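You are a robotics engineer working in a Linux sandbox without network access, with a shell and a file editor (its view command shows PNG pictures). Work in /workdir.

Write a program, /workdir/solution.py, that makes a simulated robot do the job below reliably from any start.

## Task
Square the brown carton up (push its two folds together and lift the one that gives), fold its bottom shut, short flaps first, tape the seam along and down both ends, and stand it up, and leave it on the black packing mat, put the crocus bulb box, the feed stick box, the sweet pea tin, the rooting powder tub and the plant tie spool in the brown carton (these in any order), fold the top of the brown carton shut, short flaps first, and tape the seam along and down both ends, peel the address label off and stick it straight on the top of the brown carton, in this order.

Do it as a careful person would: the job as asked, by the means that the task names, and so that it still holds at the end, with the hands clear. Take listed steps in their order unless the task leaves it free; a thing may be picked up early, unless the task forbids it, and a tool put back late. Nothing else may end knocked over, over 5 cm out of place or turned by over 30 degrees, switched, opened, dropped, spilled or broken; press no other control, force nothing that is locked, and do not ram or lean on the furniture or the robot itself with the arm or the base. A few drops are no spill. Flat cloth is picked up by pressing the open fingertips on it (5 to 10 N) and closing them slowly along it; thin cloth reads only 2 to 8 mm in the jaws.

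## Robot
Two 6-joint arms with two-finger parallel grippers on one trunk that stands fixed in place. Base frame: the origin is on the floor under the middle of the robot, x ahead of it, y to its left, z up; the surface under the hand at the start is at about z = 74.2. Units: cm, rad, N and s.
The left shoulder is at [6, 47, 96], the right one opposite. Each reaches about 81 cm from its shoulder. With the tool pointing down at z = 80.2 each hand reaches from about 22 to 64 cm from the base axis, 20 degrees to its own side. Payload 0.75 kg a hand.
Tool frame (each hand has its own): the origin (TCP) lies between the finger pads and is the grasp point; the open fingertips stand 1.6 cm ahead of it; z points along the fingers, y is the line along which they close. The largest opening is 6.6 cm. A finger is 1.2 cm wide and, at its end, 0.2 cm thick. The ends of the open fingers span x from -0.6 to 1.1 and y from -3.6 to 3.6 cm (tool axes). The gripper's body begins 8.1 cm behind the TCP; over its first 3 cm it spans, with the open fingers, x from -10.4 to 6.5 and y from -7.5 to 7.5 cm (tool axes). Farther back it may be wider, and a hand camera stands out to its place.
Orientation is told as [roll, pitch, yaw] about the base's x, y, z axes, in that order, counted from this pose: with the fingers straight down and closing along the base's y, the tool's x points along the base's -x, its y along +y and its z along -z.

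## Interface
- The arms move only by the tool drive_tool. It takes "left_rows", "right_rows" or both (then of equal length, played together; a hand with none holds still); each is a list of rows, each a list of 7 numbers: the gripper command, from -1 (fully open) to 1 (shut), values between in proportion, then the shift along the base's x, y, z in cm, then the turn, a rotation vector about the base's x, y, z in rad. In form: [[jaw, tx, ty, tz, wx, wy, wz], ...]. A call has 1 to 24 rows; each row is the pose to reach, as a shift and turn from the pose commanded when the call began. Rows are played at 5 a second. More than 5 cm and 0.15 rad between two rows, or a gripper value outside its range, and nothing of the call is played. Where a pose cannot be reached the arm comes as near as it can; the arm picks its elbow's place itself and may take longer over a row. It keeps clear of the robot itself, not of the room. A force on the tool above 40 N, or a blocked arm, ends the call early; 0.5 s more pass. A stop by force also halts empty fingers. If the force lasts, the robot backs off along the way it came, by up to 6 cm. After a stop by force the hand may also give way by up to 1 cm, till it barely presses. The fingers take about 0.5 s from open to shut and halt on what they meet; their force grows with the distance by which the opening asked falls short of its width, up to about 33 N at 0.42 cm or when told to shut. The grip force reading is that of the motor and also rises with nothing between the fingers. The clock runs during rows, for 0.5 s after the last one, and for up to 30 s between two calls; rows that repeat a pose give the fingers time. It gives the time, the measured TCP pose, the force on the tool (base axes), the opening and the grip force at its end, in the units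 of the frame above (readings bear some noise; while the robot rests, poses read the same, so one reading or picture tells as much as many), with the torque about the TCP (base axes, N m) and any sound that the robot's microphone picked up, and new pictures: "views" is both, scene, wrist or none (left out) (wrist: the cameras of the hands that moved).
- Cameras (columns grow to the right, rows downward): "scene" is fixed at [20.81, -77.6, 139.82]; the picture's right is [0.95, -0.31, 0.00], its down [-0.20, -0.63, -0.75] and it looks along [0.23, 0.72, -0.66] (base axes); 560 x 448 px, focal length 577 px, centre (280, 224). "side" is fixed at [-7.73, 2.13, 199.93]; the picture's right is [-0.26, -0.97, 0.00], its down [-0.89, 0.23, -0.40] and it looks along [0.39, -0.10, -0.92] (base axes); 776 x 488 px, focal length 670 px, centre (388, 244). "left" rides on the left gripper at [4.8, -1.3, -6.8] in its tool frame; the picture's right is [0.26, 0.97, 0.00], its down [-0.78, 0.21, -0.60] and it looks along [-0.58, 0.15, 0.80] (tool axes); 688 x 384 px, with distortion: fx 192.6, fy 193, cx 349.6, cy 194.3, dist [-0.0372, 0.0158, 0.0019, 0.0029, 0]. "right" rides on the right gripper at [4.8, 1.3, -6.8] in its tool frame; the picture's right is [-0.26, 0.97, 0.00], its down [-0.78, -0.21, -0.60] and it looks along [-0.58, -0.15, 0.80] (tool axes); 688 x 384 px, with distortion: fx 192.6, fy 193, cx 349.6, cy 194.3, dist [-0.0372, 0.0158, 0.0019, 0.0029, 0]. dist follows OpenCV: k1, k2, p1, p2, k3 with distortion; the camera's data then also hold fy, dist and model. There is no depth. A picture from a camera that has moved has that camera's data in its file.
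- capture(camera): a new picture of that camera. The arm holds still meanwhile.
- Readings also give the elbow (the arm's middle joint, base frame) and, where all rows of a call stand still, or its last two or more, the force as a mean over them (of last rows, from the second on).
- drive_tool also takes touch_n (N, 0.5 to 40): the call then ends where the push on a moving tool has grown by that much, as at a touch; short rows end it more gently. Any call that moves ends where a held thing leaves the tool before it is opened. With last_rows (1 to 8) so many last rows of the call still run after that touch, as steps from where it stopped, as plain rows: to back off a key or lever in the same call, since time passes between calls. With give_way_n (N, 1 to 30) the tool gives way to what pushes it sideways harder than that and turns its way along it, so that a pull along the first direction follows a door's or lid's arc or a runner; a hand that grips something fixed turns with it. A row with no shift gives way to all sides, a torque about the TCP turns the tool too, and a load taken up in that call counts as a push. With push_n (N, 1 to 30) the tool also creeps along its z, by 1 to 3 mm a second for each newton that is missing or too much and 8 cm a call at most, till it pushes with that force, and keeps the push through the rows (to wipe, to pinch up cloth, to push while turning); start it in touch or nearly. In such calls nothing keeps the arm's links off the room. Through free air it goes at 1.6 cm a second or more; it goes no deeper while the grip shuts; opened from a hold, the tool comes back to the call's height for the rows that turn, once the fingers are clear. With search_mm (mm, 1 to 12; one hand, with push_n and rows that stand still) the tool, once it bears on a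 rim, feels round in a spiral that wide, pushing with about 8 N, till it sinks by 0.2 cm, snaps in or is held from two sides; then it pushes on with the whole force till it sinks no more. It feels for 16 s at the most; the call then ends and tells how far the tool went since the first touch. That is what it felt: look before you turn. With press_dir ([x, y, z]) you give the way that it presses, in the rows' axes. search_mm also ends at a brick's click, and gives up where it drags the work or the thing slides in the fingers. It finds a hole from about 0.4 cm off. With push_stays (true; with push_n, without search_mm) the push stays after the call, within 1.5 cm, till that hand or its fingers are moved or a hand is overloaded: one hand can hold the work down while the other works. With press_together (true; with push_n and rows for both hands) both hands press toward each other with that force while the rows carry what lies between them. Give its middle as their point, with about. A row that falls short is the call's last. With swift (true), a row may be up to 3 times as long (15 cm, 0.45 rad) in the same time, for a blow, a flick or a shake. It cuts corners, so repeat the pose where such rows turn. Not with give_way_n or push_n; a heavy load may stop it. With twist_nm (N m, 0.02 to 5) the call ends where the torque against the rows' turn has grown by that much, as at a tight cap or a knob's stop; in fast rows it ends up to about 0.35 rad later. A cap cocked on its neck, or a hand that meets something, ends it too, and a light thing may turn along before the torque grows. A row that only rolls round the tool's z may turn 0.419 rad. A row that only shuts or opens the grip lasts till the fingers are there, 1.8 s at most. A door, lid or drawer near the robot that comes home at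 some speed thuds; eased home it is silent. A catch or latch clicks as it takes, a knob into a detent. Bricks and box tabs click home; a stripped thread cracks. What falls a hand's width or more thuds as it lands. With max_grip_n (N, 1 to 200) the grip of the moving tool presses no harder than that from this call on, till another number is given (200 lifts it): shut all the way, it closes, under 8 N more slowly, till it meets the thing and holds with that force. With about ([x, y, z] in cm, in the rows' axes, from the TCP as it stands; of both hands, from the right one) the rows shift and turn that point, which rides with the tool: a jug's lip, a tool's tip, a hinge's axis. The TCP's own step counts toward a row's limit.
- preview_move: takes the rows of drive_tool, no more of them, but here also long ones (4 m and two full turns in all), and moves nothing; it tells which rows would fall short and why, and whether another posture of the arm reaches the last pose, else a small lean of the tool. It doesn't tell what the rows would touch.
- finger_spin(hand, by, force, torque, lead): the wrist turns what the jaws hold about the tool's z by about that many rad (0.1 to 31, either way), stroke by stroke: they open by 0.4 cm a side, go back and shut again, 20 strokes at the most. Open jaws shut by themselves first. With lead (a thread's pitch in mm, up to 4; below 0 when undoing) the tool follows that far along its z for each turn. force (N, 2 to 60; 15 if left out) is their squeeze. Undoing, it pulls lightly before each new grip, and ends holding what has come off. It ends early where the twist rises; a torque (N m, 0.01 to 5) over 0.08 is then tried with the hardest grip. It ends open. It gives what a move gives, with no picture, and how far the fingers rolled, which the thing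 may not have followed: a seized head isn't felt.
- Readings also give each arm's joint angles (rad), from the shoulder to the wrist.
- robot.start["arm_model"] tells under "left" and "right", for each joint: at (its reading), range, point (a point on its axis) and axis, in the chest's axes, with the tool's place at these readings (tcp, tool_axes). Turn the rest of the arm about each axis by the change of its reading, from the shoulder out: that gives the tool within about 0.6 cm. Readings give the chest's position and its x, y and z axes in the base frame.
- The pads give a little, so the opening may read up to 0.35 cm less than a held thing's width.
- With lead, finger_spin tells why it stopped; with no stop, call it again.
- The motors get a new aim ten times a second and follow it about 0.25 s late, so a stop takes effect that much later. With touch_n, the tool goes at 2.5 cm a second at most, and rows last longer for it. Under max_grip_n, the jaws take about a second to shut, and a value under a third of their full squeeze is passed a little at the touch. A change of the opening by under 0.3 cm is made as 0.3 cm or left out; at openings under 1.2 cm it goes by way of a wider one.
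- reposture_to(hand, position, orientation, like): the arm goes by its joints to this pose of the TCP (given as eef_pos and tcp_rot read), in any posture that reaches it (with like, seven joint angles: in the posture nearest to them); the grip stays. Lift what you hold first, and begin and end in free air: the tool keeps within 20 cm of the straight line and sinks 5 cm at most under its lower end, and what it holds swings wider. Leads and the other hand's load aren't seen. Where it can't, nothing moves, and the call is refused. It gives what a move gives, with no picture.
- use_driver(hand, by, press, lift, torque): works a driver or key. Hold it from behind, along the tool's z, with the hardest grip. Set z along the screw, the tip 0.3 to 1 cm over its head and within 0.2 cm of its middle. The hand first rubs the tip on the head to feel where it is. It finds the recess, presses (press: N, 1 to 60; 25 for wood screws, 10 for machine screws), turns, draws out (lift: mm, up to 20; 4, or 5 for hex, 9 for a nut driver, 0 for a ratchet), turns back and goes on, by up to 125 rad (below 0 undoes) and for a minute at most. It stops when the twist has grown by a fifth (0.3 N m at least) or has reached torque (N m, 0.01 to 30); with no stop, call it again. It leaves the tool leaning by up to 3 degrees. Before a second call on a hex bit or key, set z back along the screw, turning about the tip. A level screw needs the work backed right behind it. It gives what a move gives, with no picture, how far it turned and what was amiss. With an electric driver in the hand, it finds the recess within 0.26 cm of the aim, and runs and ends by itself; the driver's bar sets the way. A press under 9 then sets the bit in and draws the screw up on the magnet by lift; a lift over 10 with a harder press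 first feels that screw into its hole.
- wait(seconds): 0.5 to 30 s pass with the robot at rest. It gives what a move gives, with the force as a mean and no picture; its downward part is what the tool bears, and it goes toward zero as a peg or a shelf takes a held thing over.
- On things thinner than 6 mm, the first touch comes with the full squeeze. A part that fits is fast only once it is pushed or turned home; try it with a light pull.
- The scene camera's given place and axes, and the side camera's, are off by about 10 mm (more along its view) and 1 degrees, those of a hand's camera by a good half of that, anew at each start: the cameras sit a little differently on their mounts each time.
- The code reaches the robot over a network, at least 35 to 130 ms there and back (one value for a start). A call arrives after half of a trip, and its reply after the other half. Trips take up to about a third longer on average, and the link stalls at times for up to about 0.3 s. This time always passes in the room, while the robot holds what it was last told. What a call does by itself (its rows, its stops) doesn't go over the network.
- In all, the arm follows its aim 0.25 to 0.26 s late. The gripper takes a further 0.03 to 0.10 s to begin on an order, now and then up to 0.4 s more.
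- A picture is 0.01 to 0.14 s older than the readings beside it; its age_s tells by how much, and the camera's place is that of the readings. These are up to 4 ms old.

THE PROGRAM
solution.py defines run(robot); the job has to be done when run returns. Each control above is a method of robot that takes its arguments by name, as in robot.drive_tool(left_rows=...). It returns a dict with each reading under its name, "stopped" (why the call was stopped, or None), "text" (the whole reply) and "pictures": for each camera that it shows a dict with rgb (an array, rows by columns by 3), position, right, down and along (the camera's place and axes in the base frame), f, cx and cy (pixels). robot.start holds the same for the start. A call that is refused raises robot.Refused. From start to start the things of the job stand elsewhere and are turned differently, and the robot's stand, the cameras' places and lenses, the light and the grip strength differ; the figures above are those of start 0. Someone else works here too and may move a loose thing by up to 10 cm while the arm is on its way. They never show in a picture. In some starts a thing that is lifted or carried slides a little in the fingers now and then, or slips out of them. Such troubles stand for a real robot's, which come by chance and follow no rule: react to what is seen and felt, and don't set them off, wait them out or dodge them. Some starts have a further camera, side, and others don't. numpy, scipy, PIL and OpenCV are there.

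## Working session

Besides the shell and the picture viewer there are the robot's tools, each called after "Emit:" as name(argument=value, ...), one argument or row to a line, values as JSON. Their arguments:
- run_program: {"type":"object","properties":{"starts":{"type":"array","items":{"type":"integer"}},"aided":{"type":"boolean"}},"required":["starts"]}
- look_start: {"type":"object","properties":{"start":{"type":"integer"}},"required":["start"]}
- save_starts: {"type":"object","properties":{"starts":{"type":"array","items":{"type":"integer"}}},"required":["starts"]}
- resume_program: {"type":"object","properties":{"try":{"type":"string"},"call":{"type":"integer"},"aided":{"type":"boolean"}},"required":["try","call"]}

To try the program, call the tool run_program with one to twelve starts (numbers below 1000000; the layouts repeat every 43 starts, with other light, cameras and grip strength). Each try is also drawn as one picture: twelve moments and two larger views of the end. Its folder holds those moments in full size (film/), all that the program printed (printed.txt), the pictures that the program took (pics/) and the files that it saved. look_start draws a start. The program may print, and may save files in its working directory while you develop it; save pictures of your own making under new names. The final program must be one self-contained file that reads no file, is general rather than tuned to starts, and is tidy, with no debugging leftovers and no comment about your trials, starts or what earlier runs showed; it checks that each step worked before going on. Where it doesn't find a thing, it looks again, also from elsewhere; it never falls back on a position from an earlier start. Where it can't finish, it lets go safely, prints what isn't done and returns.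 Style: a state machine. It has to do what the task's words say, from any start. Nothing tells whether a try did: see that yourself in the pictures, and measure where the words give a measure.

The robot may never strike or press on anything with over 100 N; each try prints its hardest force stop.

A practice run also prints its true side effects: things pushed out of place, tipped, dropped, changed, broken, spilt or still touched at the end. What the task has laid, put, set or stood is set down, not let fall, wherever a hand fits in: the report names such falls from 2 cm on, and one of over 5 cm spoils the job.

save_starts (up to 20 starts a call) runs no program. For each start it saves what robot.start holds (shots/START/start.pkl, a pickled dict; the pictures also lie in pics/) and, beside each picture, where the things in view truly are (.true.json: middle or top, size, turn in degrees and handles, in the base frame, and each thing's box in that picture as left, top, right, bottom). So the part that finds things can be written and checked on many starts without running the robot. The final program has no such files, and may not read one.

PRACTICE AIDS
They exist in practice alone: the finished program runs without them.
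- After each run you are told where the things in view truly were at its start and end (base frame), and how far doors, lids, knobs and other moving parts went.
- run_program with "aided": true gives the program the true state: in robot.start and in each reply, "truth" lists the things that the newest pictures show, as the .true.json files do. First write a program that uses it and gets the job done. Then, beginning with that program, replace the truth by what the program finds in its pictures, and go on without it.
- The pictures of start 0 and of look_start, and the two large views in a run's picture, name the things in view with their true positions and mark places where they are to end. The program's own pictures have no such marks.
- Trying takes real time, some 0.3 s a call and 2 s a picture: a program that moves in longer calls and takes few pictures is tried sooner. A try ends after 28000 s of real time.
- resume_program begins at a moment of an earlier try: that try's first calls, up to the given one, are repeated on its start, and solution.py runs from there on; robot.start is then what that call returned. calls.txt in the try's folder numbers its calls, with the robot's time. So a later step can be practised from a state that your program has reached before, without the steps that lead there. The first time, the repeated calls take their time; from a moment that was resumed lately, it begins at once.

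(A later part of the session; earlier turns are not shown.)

View /workdir/tmp/m1.png

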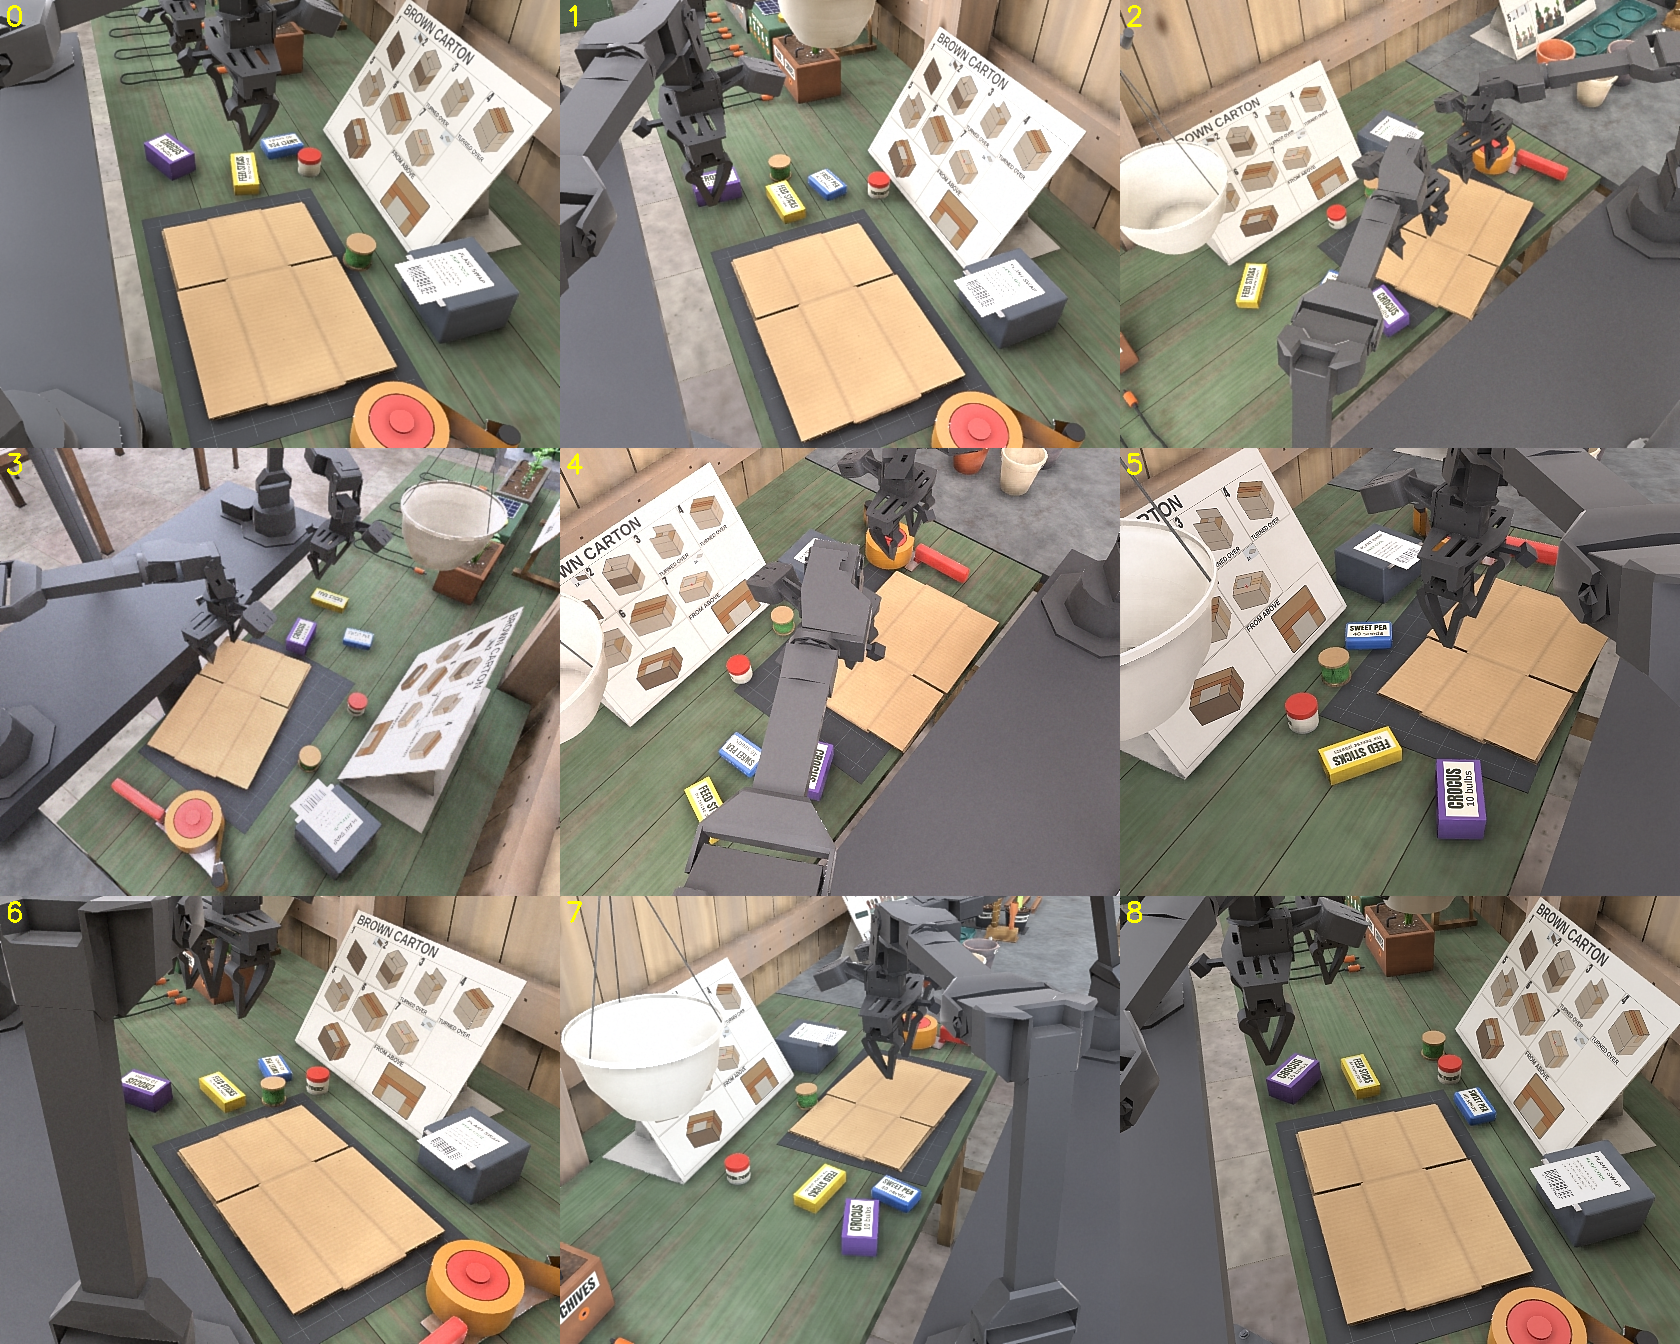

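View /workdir/tmp/m2.png

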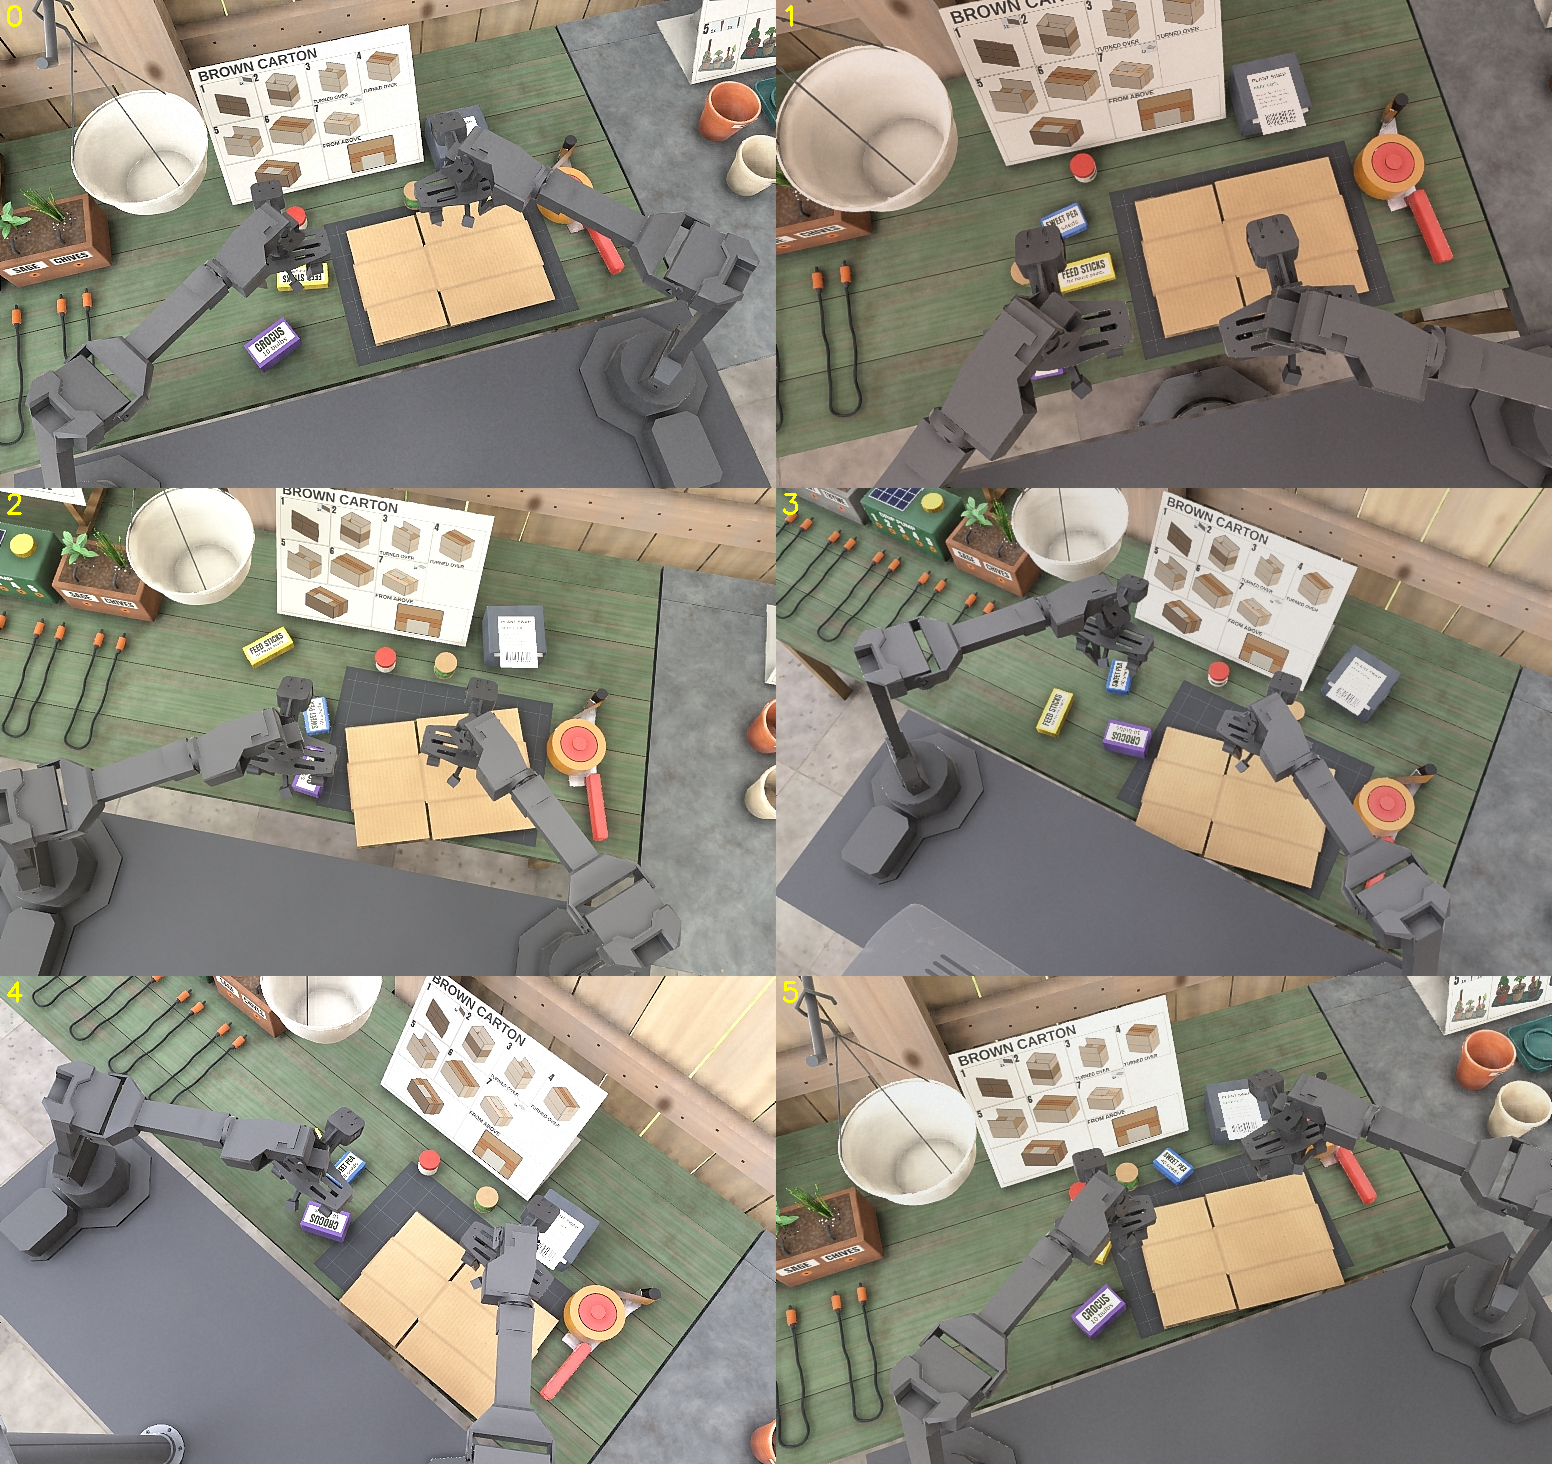

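```bash
cd /workdir; cat > tools/summ2.py <<'E'
import json,glob,pickle,os,sys
names=set()
for s in range(0,50):
    if not os.path.exists(f'shots/{s}/start.pkl'): continue
    T={}
    for f in glob.glob(f'shots/{s}/pics/*.true.json'):
        for t in json.load(open(f))['things']: T.setdefault(t['name'],t)
    names|=set(T)
    d=pickle.load(open(f'shots/{s}/start.pkl','rb'))
    def g(n):
        if n not in T: return '-'
        t=T[n]; c=t.get('centre',t.get('top')); return '%5.1f,%5.1f@%4d'%(c[0],c[1],t['yaw'])
    print(s,len(d['pictures']),'mat',g('black packing mat')[:11],'C',g('brown carton'),'lab',g('address label'),'L',[round(v) for v in d['left_eef_pos']],'R',[round(v) for v in d['right_eef_pos']],'|',' '.join(g(n)[:11] for n in ['crocus bulb box','feed stick box','sweet pea tin','rooting powder tub','plant tie spool']))
print(names)
E
python3 tools/summ2.py
```

```text
0 4 mat  38.5,-22.0 C  38.5,-14.5@ -90 lab  61.5,-32.0@ -90 L [34, 9, 98] R [36, -21, 104] |  30.7, 15.2  43.2,  7.0  52.8, 13.8  55.6,  5.7  54.8,-19.5
1 4 mat  43.5,-12.0 C  43.5, -4.5@ -90 lab  66.5,-22.0@ -90 L [31, 17, 106] R [28, -8, 104] |  33.4, 26.6  45.0, 17.5  54.8, 19.4  63.9, 13.9  47.3, 27.4
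2 4 mat  43.5,-17.0 C  36.2,-11.1@ -73 lab  68.2,-29.1@ -79 L [28, 7, 104] R [36, -21, 97] |  34.3,  7.1  59.5, 22.8  46.3,  9.3  61.1, -2.6  62.3,-15.4
3 4 mat  38.5, -7.0 C  31.6,  0.5@ -79 lab  65.8,-18.9@-101 L [39, 23, 99] R [34, -9, 98] |  35.0, 19.3  33.5, 36.3  47.6, 28.1  57.7,  8.9  56.1, -9.3
4 4 mat  38.5,-17.0 C  33.5,-14.1@ -88 lab  57.7,-27.8@ -86 L [28, 7, 104] R [39, -25, 99] |  31.0,  9.3  39.9, 25.0  42.6, 14.3  55.3,  1.9  57.0,-12.5
5 4 mat  38.5,-12.0 C  34.9, -6.2@ -96 lab  59.4,-24.1@ -99 L [33, 11, 99] R [37, -20, 101] |  30.2, 16.5  44.6, 15.3  55.5, -7.6  55.1, 12.7  56.0,  2.3
6 4 mat  38.5,-22.0 C  38.5,-14.5@ -90 lab  61.5,-32.0@ -90 L [35, 7, 100] R [31, -17, 107] |  27.1, 14.5  40.0,  7.5  52.8,  9.1  57.0,  0.0  47.7,  1.2
7 4 mat  43.5,-17.0 C  45.1, -8.2@ -96 lab  66.2,-27.8@ -89 L [32, 15, 104] R [39, -15, 97] |  34.0, 21.4  44.7, 14.8  31.9, 10.6  60.3, 17.2  60.0, -9.9
8 4 mat  43.5, -7.0 C  43.5,  0.5@ -90 lab  66.5,-17.0@ -90 L [40, 23, 98] R [28, -6, 106] |  33.1, 24.5  45.0, 22.5  62.1,  8.4  61.2, 18.4  61.0, 26.7
9 4 mat  43.5, -7.0 C  43.5,  0.5@ -90 lab  66.5,-17.0@ -90 L [31, 16, 108] R [34, -10, 100] |  34.0, 24.7  46.3, 31.3  55.9, 26.1  63.9, 21.2  64.1, 12.9
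10 4 mat  38.5,-17.0 C  38.5, -9.5@ -90 lab  61.5,-27.0@ -90 L [32, 14, 101] R [31, -17, 106] |  31.0, 12.0  40.1, 20.9  49.3,  7.8  39.4, 11.2  58.2,  9.9
11 4 mat  38.5, -7.0 C - lab  64.1,-21.3@ -87 L [42, 31, 106] R [34, -8, 102] |  32.8, 30.0  41.5, 19.4  56.0, 31.2  57.5, 20.6  56.3,  9.5
12 4 mat  43.5,-17.0 C  38.8,-14.9@ -98 lab  63.0,-27.5@ -90 L [34, 8, 104] R [32, -16, 106] |  33.1,  9.8  43.9, 19.2  51.1,  6.9  59.9, 10.0  61.0, -8.6
13 4 mat  43.5, -2.0 C  40.4, -4.4@ -74 lab  69.8,-16.1@ -82 L [37, 20, 103] R [28, -7, 103] |  31.6, 24.7  51.0, 30.7  34.2, 40.8  61.8, 25.8  62.0, 15.4
14 4 mat  43.5,-17.0 C  43.5, -9.5@ -90 lab  66.5,-27.0@ -90 L [34, 70, 98] R [33, -13, 106] |  32.5, 18.8  45.0, 12.5  53.0,  8.1  64.0,-10.7  61.9, 14.8
15 4 mat  43.5,-12.0 C  42.8, -7.2@ -87 lab  64.8,-23.1@-106 L [37, 20, 97] R [33, -11, 103] |  33.0, 23.3  45.7, 23.7  55.0, 21.0  61.6,  9.3  44.2, 11.7
16 4 mat  43.5, -7.0 C  38.1,  2.9@ -93 lab  63.8,-18.9@-101 L [31, 17, 107] R [36, -67, 107] |  32.1, 22.2  44.6, 26.9  54.9, 26.6  61.8, 15.8  59.7, -4.8
17 4 mat  43.5,-22.0 C  43.5,-14.5@ -90 lab  66.5,-32.0@ -90 L [33, 13, 100] R [32, -15, 104] |  36.0,  7.0  44.6, 16.6  60.1, 10.6  37.4, 16.3  48.0,  5.6
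18 4 mat  43.5,-17.0 C  37.6,-15.1@ -87 lab  69.7,-31.1@ -91 L [34, 9, 101] R [36, -20, 105] |  37.7, 21.1  53.8, 15.9  33.1,  8.0  62.7, 11.5  60.3, -6.4
19 4 mat  38.5,-22.0 C  38.5,-14.5@ -90 lab  61.5,-32.0@ -90 L [35, 4, 100] R [42, -27, 99] |  38.4,  2.7  41.9, 13.3  54.9, 10.0  58.0,-13.9  49.9,  1.5
20 4 mat  43.5,-17.0 C  42.8,-13.8@ -78 lab  67.1,-27.2@ -87 L [33, 13, 101] R [38, -17, 100] |  32.8, 11.7  43.9, 15.0  53.0, 11.1  62.2, 14.6  60.7, -7.4
21 4 mat  38.5, -7.0 C  38.5,  0.5@ -90 lab  61.5,-17.0@ -90 L [36, 22, 100] R [28, -5, 105] |  33.4, 27.2  42.5, 24.8  54.4, 19.2  56.6, 27.4  56.5,  3.4
22 4 mat  43.5,-22.0 C  39.0,-18.5@ -77 lab  68.7,-32.5@ -97 L [36, 67, 103] R [36, -21, 102] |  35.1,  5.3  43.7,  9.3  41.7, 21.9  55.5, 11.0  63.8, 11.4
23 4 mat  38.5,-12.0 C  34.7, -6.2@ -78 lab  65.5,-24.3@ -94 L [32, 15, 101] R [39, -15, 97] |  30.6, 19.0  45.1, 19.2  56.6, 16.6  57.7, -2.6  57.1,  5.5
24 4 mat  38.5,-12.0 C  37.5, -7.2@-110 lab  61.6,-22.2@ -86 L [33, 12, 99] R [32, -16, 105] |  37.9, 27.1  30.1, 16.7  42.8, 12.7  54.6, 14.7  57.0,  7.0
26 4 mat  38.5, -7.0 C  31.7, -5.8@ -89 lab  61.5,-18.9@ -90 L [34, 24, 97] R [34, -8, 102] |  32.5, 24.5  40.8, 20.7  48.6, 19.0  42.3, 29.8  57.8, 14.2
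27 4 mat  43.5,-17.0 C  38.2,-14.9@ -71 lab  64.9,-27.9@-102 L [34, 11, 104] R [31, -17, 105] |  35.9, 15.7  50.1, 12.9  51.0, 26.1  61.7,-13.3  62.1, -4.2
28 4 mat  43.5,-17.0 C  43.5, -9.5@ -90 lab  66.5,-27.0@ -90 L [33, 12, 102] R [38, -17, 99] |  31.9, 20.3  44.4,  9.1  57.1, 16.1  59.9,  3.7  61.6,-13.2
29 4 mat  38.5,-12.0 C  38.5, -4.5@ -90 lab  61.5,-22.0@ -90 L [33, 12, 105] R [37, -18, 97] |  30.5, 13.2  45.8, 27.0  32.6, 25.3  57.2, 12.5  56.3, -8.6
30 4 mat  43.5, -7.0 C  36.6,  0.6@ -88 lab  69.5,-22.5@ -81 L [37, 20, 103] R [35, -68, 102] |  33.6, 22.5  43.9, 35.5  59.5, 16.6  48.0, 18.3  60.7, -6.9
31 4 mat  43.5, -7.0 C  43.5,  0.5@ -90 lab  66.5,-17.0@ -90 L [37, 20, 103] R [33, -12, 99] |  33.9, 31.4  61.5,  7.4  53.8, 21.5  60.6, -4.6  62.4, 21.8
32 4 mat  43.5,-12.0 C  43.5, -4.5@ -90 lab  66.5,-22.0@ -90 L [37, 20, 98] R [33, -13, 103] |  35.4, 14.1  34.5, 26.4  58.1, 20.1  45.3, 23.4  52.3, 12.2
33 4 mat  38.5, -7.0 C  32.4, -9.3@ -87 lab  58.1,-17.0@ -96 L [38, 18, 99] R [34, -10, 98] |  30.1, 32.7  38.9, 23.7  48.6, 21.8  58.0,  9.4  54.8, -5.5
34 4 mat  38.5,-12.0 C  38.5, -4.5@ -90 lab  61.5,-22.0@ -90 L [37, 19, 101] R [31, -17, 106] |  47.8, 15.9  40.0, 17.5  57.5, 18.7  58.9, -5.6  57.2,  5.2
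35 4 mat  38.5,-17.0 C  38.5, -9.5@ -90 lab  61.5,-27.0@ -90 L [33, 12, 99] R [31, -17, 104] |  28.7, 16.4  40.2, 19.4  56.1, 15.5  38.5,  8.1  52.1,  7.9
36 4 mat  43.5,-12.0 C  35.0, -3.2@ -81 lab  65.3,-24.3@ -79 L [38, 17, 99] R [37, -18, 99] |  35.3, 14.9  52.8, 25.3  51.0, 12.7  60.0,-11.6  61.1, -3.5
37 4 mat  38.5,-12.0 C  37.5,-10.4@ -93 lab  58.3,-24.0@ -90 L [33, 71, 105] R [37, -20, 101] |  38.4, 30.0  41.0, 17.9  55.4, 24.9  50.6, 13.8  55.0,-10.4
38 4 mat  38.5, -7.0 C  38.5,  0.5@ -90 lab  61.5,-17.0@ -90 L [34, 24, 100] R [40, -13, 97] |  42.2, 19.1  40.1, 32.0  56.8,  1.0  51.4, 30.5  54.8,  9.7
39 4 mat  38.5,-12.0 C  38.5, -4.5@ -90 lab  61.5,-22.0@ -90 L [37, 20, 101] R [33, -71, 98] |  29.9, 13.3  39.8, 20.6  48.8, 16.5  57.8, 16.1  56.1, -9.6
{'slate windowsill pot', 'rooting powder tub', 'plant tie spool', 'brown carton front bottom flap', 'brown carton back wall', 'cream windowsill pot', 'hanging planter', 'crocus bulb box', 'feed stick box', 'brown carton inside', 'terracotta windowsill pot', 'brown carton front top flap', 'brown carton back bottom flap', 'brown carton', 'brown carton right bottom flap', 'brown carton left bottom flap', 'sweet pea tin', 'brown carton left wall', 'brown carton right wall', 'brown carton back top flap', 'brown carton left top flap', 'address label', 'black packing mat'}
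```

```bash
cd /workdir; python3 -c "
import pickle,cv2
d=pickle.load(open('shots/0/start.pkl','rb'))
im=d['pictures']['side']['rgb'][:,:,::-1]
a=cv2.resize(im[15:210,180:440],None,fx=4,fy=4,interpolation=cv2.INTER_CUBIC)
cv2.imwrite('tmp/a.png',a)
d=pickle.load(open('shots/2/start.pkl','rb'))
im=d['pictures']['side']['rgb'][:,:,::-1]
a=cv2.resize(im[100:370,450:680],None,fx=4,fy=4,interpolation=cv2.INTER_CUBIC)
cv2.imwrite('tmp/b.png',a)
"
```

```text
(no output)
```

View /workdir/tmp/a.png

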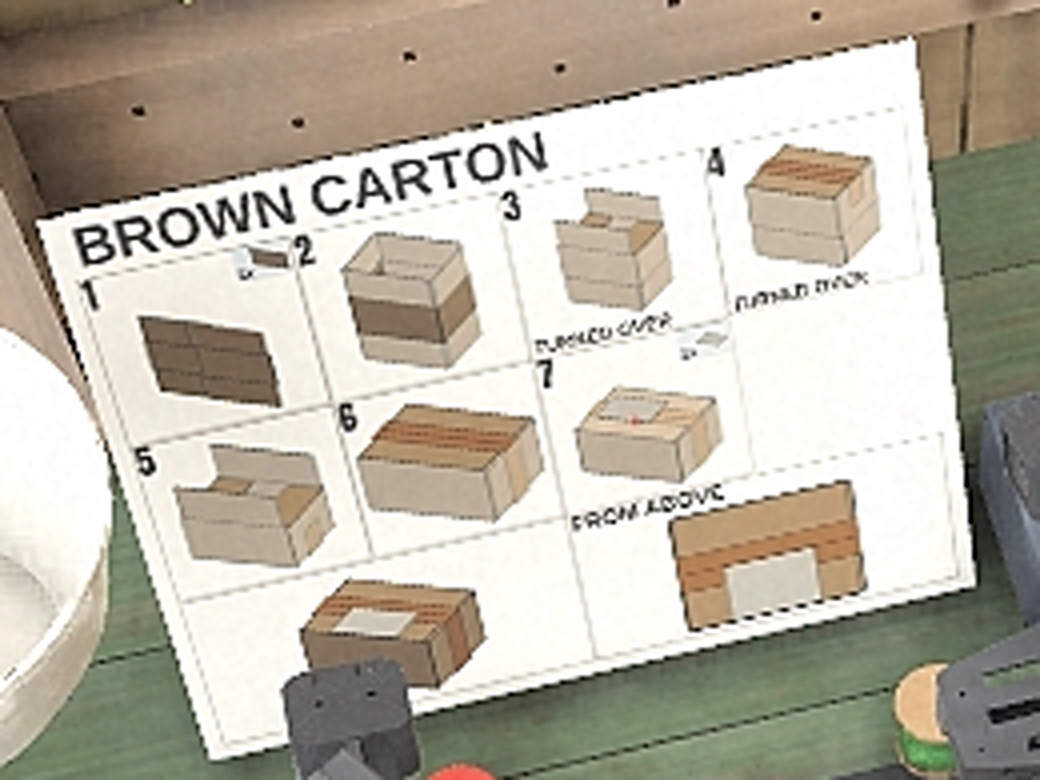

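View /workdir/tmp/b.png

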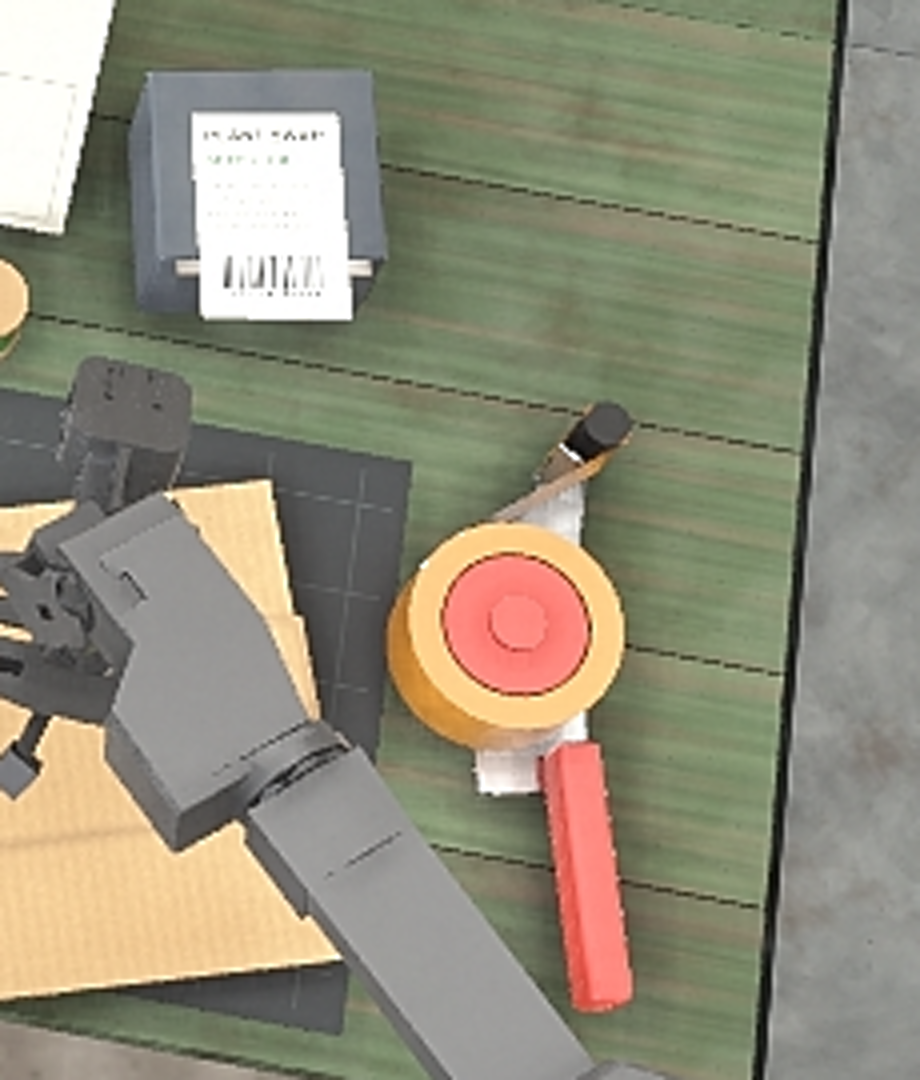

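```bash
cd /workdir; mkdir -p dev; cat > dev/base0.py <<'E'
import numpy as np, cv2, json
from scipy.spatial.transform import Rotation as Rot
R0 = np.diag([-1.0, 1.0, -1.0])
def rpy2R(r): return Rot.from_euler('xyz', r).as_matrix() @ R0
def R2rpy(R): return Rot.from_matrix(R @ R0).as_euler('xyz')
def rotv(v): return Rot.from_rotvec(v).as_matrix()
def logR(R): return Rot.from_matrix(R).as_rotvec()
def unit(v):
    v=np.asarray(v,float); return v/np.linalg.norm(v)
def frame(z, cam):
    """tool axes with z along z and x as near as possible to -cam (the camera sits at tool +x?)"""
    z=unit(z); x=np.asarray(cam,float); x=unit(x-z*(x@z)); return np.column_stack([x,np.cross(z,x),z])
class H:
    def __init__(s, robot):
        s.r=robot; s.last=robot.start
        s.cmd={h:(np.array(s.last[h+'_eef_pos'],float), rpy2R(s.last[h+'_tcp_rot'])) for h in ('left','right')}
        s.jaw={'left':-1,'right':-1}
    def pose(s,h): return np.array(s.last[h+'_eef_pos'],float), rpy2R(s.last[h+'_tcp_rot'])
    def go(s,h,p=None,R=None,jaw=None,step=3.0,rstep=0.12,hold=0,**kw):
        p0,Ra=s.cmd[h]
        p=p0 if p is None else np.array(p,float); R=Ra if R is None else R
        if jaw is not None: s.jaw[h]=jaw
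        w=logR(R@Ra.T)
        n=max(1,int(np.ceil(max(np.linalg.norm(p-p0)/step,np.linalg.norm(w)/rstep))))
        P=[(p0+(p-p0)*k/n, rotv(w*k/n)@Ra) for k in range(1,n+1)]+[(p,R)]*hold
        while P:
            c,P=P[:24],P[24:]
            p0,Ra=s.cmd[h]
            rows=[[s.jaw[h],*map(float,q-p0),*map(float,logR(Q@Ra.T))] for q,Q in c]
            k=dict(kw)
            if P: k.pop('views',None)
            s.last=s.r.drive_tool(**{h+'_rows':rows},**k)
            s.cmd[h]=c[-1]
            if s.last['stopped']:
                print('STOP',s.last['text']); s.cmd[h]=s.pose(h); break
        q,Q=s.pose(h)
        print(h,'cmd',np.round(p,2),'err',np.round(q-p,2),'rot',np.round(np.degrees(logR(Q@R.T)),1),'F',s.last[h+'_contact_force'])
        return s.last
E
cat > dev/e1.py <<'E'
def run(robot):
    h=H(robot)
    print(robot.start.keys())
    for t in robot.start.get('truth',[]): print(t)
    D=[0,0,-1]
    h.go('left',[30,35,105])
    r=h.go('right',[48,-48,92],frame(D,[-1,0,0]),views='both')
    print(r['text']); print(r.keys())
    for t in r.get('truth',[]): print(t)
    h.go('right',[52,-48,86],frame(D,[-1,0,0]),views='wrist')
    h.go('right',[52,-38,86],frame(D,[0,1,0]),views='wrist')
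    h.go('right',[52,-52,86],frame(D,[0,-1,0]),views='wrist')
    h.go('right',[52,-52,92],frame(D,[-1,0,0]))
    h.go('right',[50,-32,86],frame([0.5,0,-1],[0,0,-1]),views='wrist')
    h.go('right',[58,-8,95],frame([1,0,-0.9],[0,0,-1]),views='wrist')
    h.go('right',[35,-45,95],frame(D,[0,-1,0]))
    h.go('right',[35,-45,80],frame(D,[0,-1,0]),views='wrist')
    r=robot.preview_move(right_rows=[[-1,50,50,0,0,0,0]])
    print(r)
    r=robot.capture(camera='side'); print(r['text'], r.keys())
E
cat dev/base0.py dev/e1.py > solution.py
```

```text
(no output)
```

Emit:
run_program(
  starts=[0],
  aided=true,
)

```text
start 0: the program ran to its end; ended at 31 s after 13 calls; force stops 0; side effects: none; picture: runs/003_start0/film.png
truly, at the start (base frame, cm): brown carton middle [38.5, -14.5, 74.4], turned -90.0 degrees; black packing mat top [38.5, -22.0, 74.2], turned 90.0 degrees; crocus bulb box middle [30.7, 15.2, 76.0], turned -66.0 degrees; brown carton inside top [34.0, -14.5, 82.0], turned -90.0 degrees; feed stick box middle [43.2, 7.0, 75.2], turned 80.0 degrees; sweet pea tin middle [52.8, 13.8, 75.1], turned -177.0 degrees; rooting powder tub middle [55.6, 5.7, 76.0], turned -179.0 degrees; plant tie spool middle [54.8, -19.5, 76.2], turned -24.0 degrees; address label middle [61.5, -32.0, 81.5], turned -90.0 degrees; hanging planter middle [57.0, 26.0, 121.1], turned 90.0 degrees; brown carton back wall middle [38.5, -29.5, 75.3], turned to 178.0 degrees (shut 90.0, open 0.0); brown carton back bottom flap middle [29.6, -29.5, 75.3], turned to 0.0 degrees (shut 90.0, open 0.0); brown carton left wall middle [38.5, -11.0, 75.0], turned to 2.0 degrees (shut 90.0, open 0.0); brown carton front bottom flap middle [29.6, -14.5, 74.4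], turned to 0.0 degrees (shut 90.0, open 0.0); brown carton left bottom flap middle [30.0, -11.0, 75.0], turned to 0.0 degrees (shut 90.0, open 0.0); brown carton right wall middle [38.5, -33.0, 74.6], turned to 2.0 degrees (shut 90.0, open 0.0)
truly, at the end (base frame, cm): brown carton middle [38.5, -14.5, 74.4], turned -90.0 degrees; black packing mat top [38.5, -22.0, 74.2], turned 90.0 degrees; crocus bulb box middle [30.7, 15.2, 76.0], turned -66.0 degrees; brown carton inside top [34.0, -14.5, 82.0], turned -90.0 degrees; feed stick box middle [43.2, 7.0, 75.2], turned 80.0 degrees; sweet pea tin middle [52.8, 13.8, 75.1], turned -177.0 degrees; rooting powder tub middle [55.6, 5.7, 76.0], turned -179.0 degrees; plant tie spool middle [54.8, -19.5, 76.2], turned -24.0 degrees; address label middle [61.5, -32.0, 81.5], turned -90.0 degrees; red tape gun middle [42.9, -50.8, 76.9], turned 5.0 degrees; brown carton right wall middle [38.5, -33.0, 74.6], turned to 2.0 degrees (shut 90.0, open 0.0); brown carton right bottom flap middle [30.0, -33.0, 74.6], turned to -0.0 degrees (shut 90.0, open 0.0); brown carton back wall middle [38.5, -29.5, 75.3], turned to 178.0 degrees (shut 90.0, open 0.0); brown carton back bottom flap middle [29.6, -29.5, 75.3], turned to 0.0 degrees (shut 90.0, open 0.0); brown carton right top flap middle [47.0, -33.0, 74.6], turned to -0.0 degrees (shut 90.0, open 0.0); brown carton back top flap middle [47.4, -29.5, 75.3], turned to 0.0 degrees (shut 90.0, open 0.0)
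truly, parts that move: brown carton back wall turns from 90 (shut) to 0 (open) degrees: 178 at the start, 178 to 178 on the way, 178 at the end; brown carton back bottom flap turns from 90 (shut) to 0 (open) degrees: 0 at the start, 0 to 0 on the way, 0 at the end; brown carton left wall turns from 90 (shut) to 0 (open) degrees: 2 at the start, 2 to 2 on the way, 2 at the end; brown carton front bottom flap turns from 90 (shut) to 0 (open) degrees: 0 at the start, 0 to 0 on the way, 0 at the end; brown carton left bottom flap turns from 90 (shut) to 0 (open) degrees: 0 at the start, 0 to 0 on the way, 0 at the end; brown carton right wall turns from 90 (shut) to 0 (open) degrees: 2 at the start, 2 to 2 on the way, 2 at the end; brown carton right top flap turns from 90 (shut) to 0 (open) degrees: -0 at the start, -0 to -0 on the way, -0 at the end; brown carton back top flap turns from 90 (shut) to 0 (open) degrees: 0 at the start, 0 to 0 on the way, 0 at the end
: 'black packing mat', 'top': [38.5, -22.0, 74.2], 'size': [44.0, 30.0], 'yaw': 90.0}, {'name': 'crocus bulb box', 'centre': [30.7, 15.2, 76.0], 'size': [9.0, 5.5, 4.0], 'yaw': -66.0, 'tilt': 0, 'foot_top_z': [74.0, 78.0]}, {'name': 'brown carton inside', 'top': [34.0, -14.5, 82.0], 'size': [20.8, 13.8], 'yaw': -90.0}, {'name': 'feed stick box', 'centre': [43.2, 7.0, 75.2], 'size': [10.0, 4.5, 2.4], 'yaw': 80.0, 'tilt': 0, 'foot_top_z': [74.0, 76.4]}, {'name': 'sweet pea tin', 'centre': [52.8, 13.8, 75.1], 'size': [7.5, 5.0, 2.2], 'yaw': -177.0, 'tilt': 0, 'foot_top_z': [74.0, 76.2]}, {'name': 'rooting powder tub', 'centre': [55.6, 5.7, 76.0], 'size': [4.4, 4.4, 4.0], 'yaw': -179.0, 'tilt': 0, 'foot_top_z': [74.0, 78.0]}, {'name': 'plant tie spool', 'centre': [54.8, -19.5, 76.2], 'size': [4.5, 4.5, 4.0], 'yaw':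 -24.0, 'tilt': 4, 'foot_top_z': [73.9, 78.4]}, {'name': 'address label', 'centre': [61.5, -32.0, 81.5], 'size': [7.6, 11.4, 0.0], 'yaw': -90.0, 'tilt': 0, 'foot_top_z': [81.4, 81.6]}, {'name': 'red tape gun', 'centre': [42.9, -50.8, 76.9], 'size': [30.7, 12.5, 5.8], 'yaw': 5.0, 'tilt': 0, 'foot_top_z': [74.0, 79.8], 'handles': [[33.7, -53.3, 76.9]]}, {'name': 'brown carton right wall', 'centre': [38.5, -33.0, 74.6], 'moves': 'turns', 'axis': [-1.0, 0.0, 0.0], 'pivot': [38.5, -25.5, 74.5], 'now': 2.0, 'shut_open': [90.0, 0.0]}, {'name': 'brown carton right bottom flap', 'centre': [30.0, -33.0, 74.6], 'handles': [[27.0, -30.6, 74.6]], 'moves': 'turns', 'axis': [0.0, 1.0, -0.03], 'pivot': [33.8, -33.0, 74.6], 'now': -0.0, 'shut_open': [90.0, 0.0]}, {'name': 'brown carton back wall', 'centre': [38.5, -29.5, 75.3], 'moves': 'turns', 'axis': [-1.0, 0.0, 0.0], 'pivot': [38.5, -40.5, 75.1], 'now': 178.0, 'shut_open': [90.0, 0.0]}, {'name': 'brown carton back bottom flap', 'centre': [29.6, -29.5, 75.3], 'handles': [[26.6, -33.1, 75.3]], 'moves': 'turns', 'axis': [0.0, -1.0, 0.0], 'pivot': [33.4, -29.5, 75.3], 'now': 0.0, 'shut_open': [90.0, 0.0]}, {'name': 'brown carton right top flap', 'centre': [47.0, -33.0, 74.6], 'handles': [[50.0, -33.0, 74.6]], 'moves': 'turns', 'axis': [0.0, -1.0, 0.03], 'pivot': [43.2, -33.0, 74.6], 'now': -0.0, 'shut_open': [90.0, 0.0]}, {'name': 'brown carton back top flap', 'centre': [47.4, -29.5, 75.3], 'handles': [[50.4, -29.5, 75.3]], 'moves': 'turns', 'axis': [0.0, 1.0, 0.0], 'pivot': [43.6, -29.5, 75.3], 'now': 0.0, 'shut_open': [90.0, 0.0]}], 'pictures': {}}
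taken dict_keys(['stopped', 'text', 'taken', 'truth', 'pictures'])
```

```bash
cd /workdir/runs/003_start0; ls . pics film; cat calls.txt; cut -c1-600 printed.txt | grep -v "^{'name"
```

```text
.:
calls.txt
film
film.png
pics
printed.txt
solution.py

film:
00_0s.png
01_0s.png
02_6s.png
03_6s.png
04_16s.png
05_16s.png
06_22s.png
07_22s.png
08_29s.png
09_29s.png
10_31s.png
11_31s.png

pics:
000_left.json
000_left.png
000_right.json
000_right.png
000_scene.json
000_scene.png
000_side.json
000_side.png
002_right.json
002_right.png
002_scene.json
002_scene.png
003_right.json
003_right.png
004_right.json
004_right.png
007_right.json
007_right.png
009_right.json
009_right.png
011_right.json
011_right.png
014_right.json
014_right.png
016_side.json
016_side.png
1 2.6 s drive_tool
2 5.5 s drive_tool
3 6.8 s drive_tool
4 10.3 s drive_tool
5 15.7 s drive_tool
6 17.0 s drive_tool
7 20.4 s drive_tool
8 22.4 s drive_tool
9 24.9 s drive_tool
10 28.6 s drive_tool
11 30.2 s drive_tool
12 30.4 s preview_move
13 30.5 s capture
dict_keys(['stopped', 'text', 'clock', 'left_eef_pos', 'left_tcp_rot', 'left_contact_force', 'left_ft_torque', 'left_gripper_width', 'left_gripper_force', 'left_joint angles', 'left_elbow', 'right_eef_pos', 'right_tcp_rot', 'right_contact_force', 'right_ft_torque', 'right_gripper_width', 'right_gripper_force', 'right_joint angles', 'right_elbow', 'chest position', 'chest axes', 'truth', 'pictures', 'arm_model'])
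left cmd [ 30.  35. 105.] err [ 0.24 -0.4   0.68] rot [-0.9 -0.2  0.1] F [4.4, -2.3, 2.4]
right cmd [ 48. -48.  92.] err [-0.46  0.17 -0.01] rot [ 0.7  0.5 -0.1] F [-7.0, -0.6, -0.6]
clock: 5.5
left_eef_pos: [30.19, 34.65, 105.63]
left_tcp_rot: [0.004, 0.012, -0.002]
left_contact_force: [3.8, -2.1, 2.4]
left_ft_torque: [-0.07, -0.05, 0.06]
left_gripper_width: 6.61
left_gripper_force: 0.1
left_joint angles: [0.471, -0.281, 0.0, 1.88, 0.002, 1.557, 0.468]
left_elbow: [3.69, 48.22, 126.5]
right_eef_pos: [47.54, -47.83, 91.99]
right_tcp_rot: [0.012, 0.008, -0.002]
right_contact_force: [-7.0, -0.6, -0.6]
right_ft_torque: [-0.04, 0.07, -0.04]
right_gripper_width: 6.61
right_gripper_force: 0.0
right_joint angles: [-0.026, 0.276, 0.0, 1.679, 0.012, 1.196, -0.03]
right_elbow: [19.89, -47.39, 123.2]
right joints allow a turn about the tool's z of: [2.967, -2.967]
chest position: [0.0, 0.0, 96.01]
chest axes: [[1.0, 0.0, 0.0], [0.0, 1.0, 0.0], [0.0, 0.0, 1.0]]
dict_keys(['stopped', 'text', 'clock', 'left_eef_pos', 'left_tcp_rot', 'left_contact_force', 'left_ft_torque', 'left_gripper_width', 'left_gripper_force', 'left_joint angles', 'left_elbow', 'right_eef_pos', 'right_tcp_rot', 'right_contact_force', 'right_ft_torque', 'right_gripper_width', 'right_gripper_force', 'right_joint angles', 'right_elbow', "right joints allow a turn about the tool's z of", 'chest position', 'chest axes', 'truth', 'pictures'])
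right cmd [ 52. -48.  86.] err [-0.67  0.09  0.  ] rot [ 0.7  0.5 -0.1] F [-7.5, 0.8, -0.2]
right cmd [ 52. -38.  86.] err [-0.53 -0.22  0.04] rot [-1.2  0.4  0.3] F [-7.9, -1.4, -0.3]
right cmd [ 52. -52.  86.] err [-0.53  0.38  0.04] rot [ 1.2  2.2 -0.3] F [-7.5, 0.4, -0.7]
right cmd [ 52. -52.  92.] err [-0.51  0.2  -1.1 ] rot [1.2 1.7 0.5] F [-0.5, 0.1, -3.7]
right cmd [ 50. -32.  86.] err [-0.02 -0.11  0.47] rot [ 0.6 -0.1  0.1] F [2.1, 0.5, 1.8]
right cmd [58. -8. 95.] err [-0.16 -0.26 -0.63] rot [-0.4  0.7  0.2] F [-8.1, -6.3, 0.1]
right cmd [ 35. -45.  95.] err [0.06 0.32 0.24] rot [ 0.9  1.8 -0.3] F [4.7, 0.9, 1.0]
right cmd [ 35. -45.  80.] err [0.06 0.2  0.71] rot [ 0.8  1.3 -0.2] F [0.9, 0.1, 2.5]
{'stopped': None, 'text': 'right hand would fall short: row 1 (row 1: joint 2 at its end (1 is at the shoulder); short by 35.7 cm and 0.0 rad; no clear posture reaches the last pose from here)', 'right hand would fall short': 'row 1 (row 1: joint 2 at its end (1 is at the shoulder); short by 35.7 cm and 0.0 rad; no clear posture reaches the last pose from here)', 'truth': [{'name': 'brown carton', 'centre': [38.5, -14.5, 74.4], 'size': [22.0, 10.1, 0.4], 'yaw': -90.0, 'tilt': 0, 'foot_top_z': [74.2, 74.5]}, {'name': 'black packing mat', 'top': [38.5, -22.0, 74.2], 'size': [44.0, 30.0], 'yaw': 
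taken dict_keys(['stopped', 'text', 'taken', 'truth', 'pictures'])
```

```bash
cd /workdir; cat > tools/m.py <<'E'
#!/usr/bin/env python3
# m.py out.png cols scale files...
import sys,cv2,numpy as np,os
out,n,sc=sys.argv[1],int(sys.argv[2]),float(sys.argv[3])
ims=[]
for f in sys.argv[4:]:
    crop=None
    if '@' in f: f,c=f.split('@'); crop=[int(v) for v in c.split(',')]
    im=cv2.imread(f)
    if crop: im=im[crop[1]:crop[3],crop[0]:crop[2]]
    im=cv2.resize(im,None,fx=sc,fy=sc,interpolation=cv2.INTER_CUBIC if sc>1 else cv2.INTER_AREA)
    cv2.putText(im,os.path.basename(f)[:-4],(5,18),0,0.6,(0,255,255),2); ims.append(im)
H=max(i.shape[0] for i in ims);W=max(i.shape[1] for i in ims)
rows=(len(ims)+n-1)//n
M=np.zeros((rows*H,n*W,3),np.uint8)
for k,i in enumerate(ims): M[k//n*H:k//n*H+i.shape[0],k%n*W:k%n*W+i.shape[1]]=i
cv2.imwrite(out,M)
E
chmod +x tools/m.py; cd runs/003_start0/pics; ../../../tools/m.py /workdir/tmp/a.png 2 1.2 002_right.png 003_right.png 004_right.png 007_right.png 009_right.png 011_right.png 014_right.png
```

```text
(no output)
```

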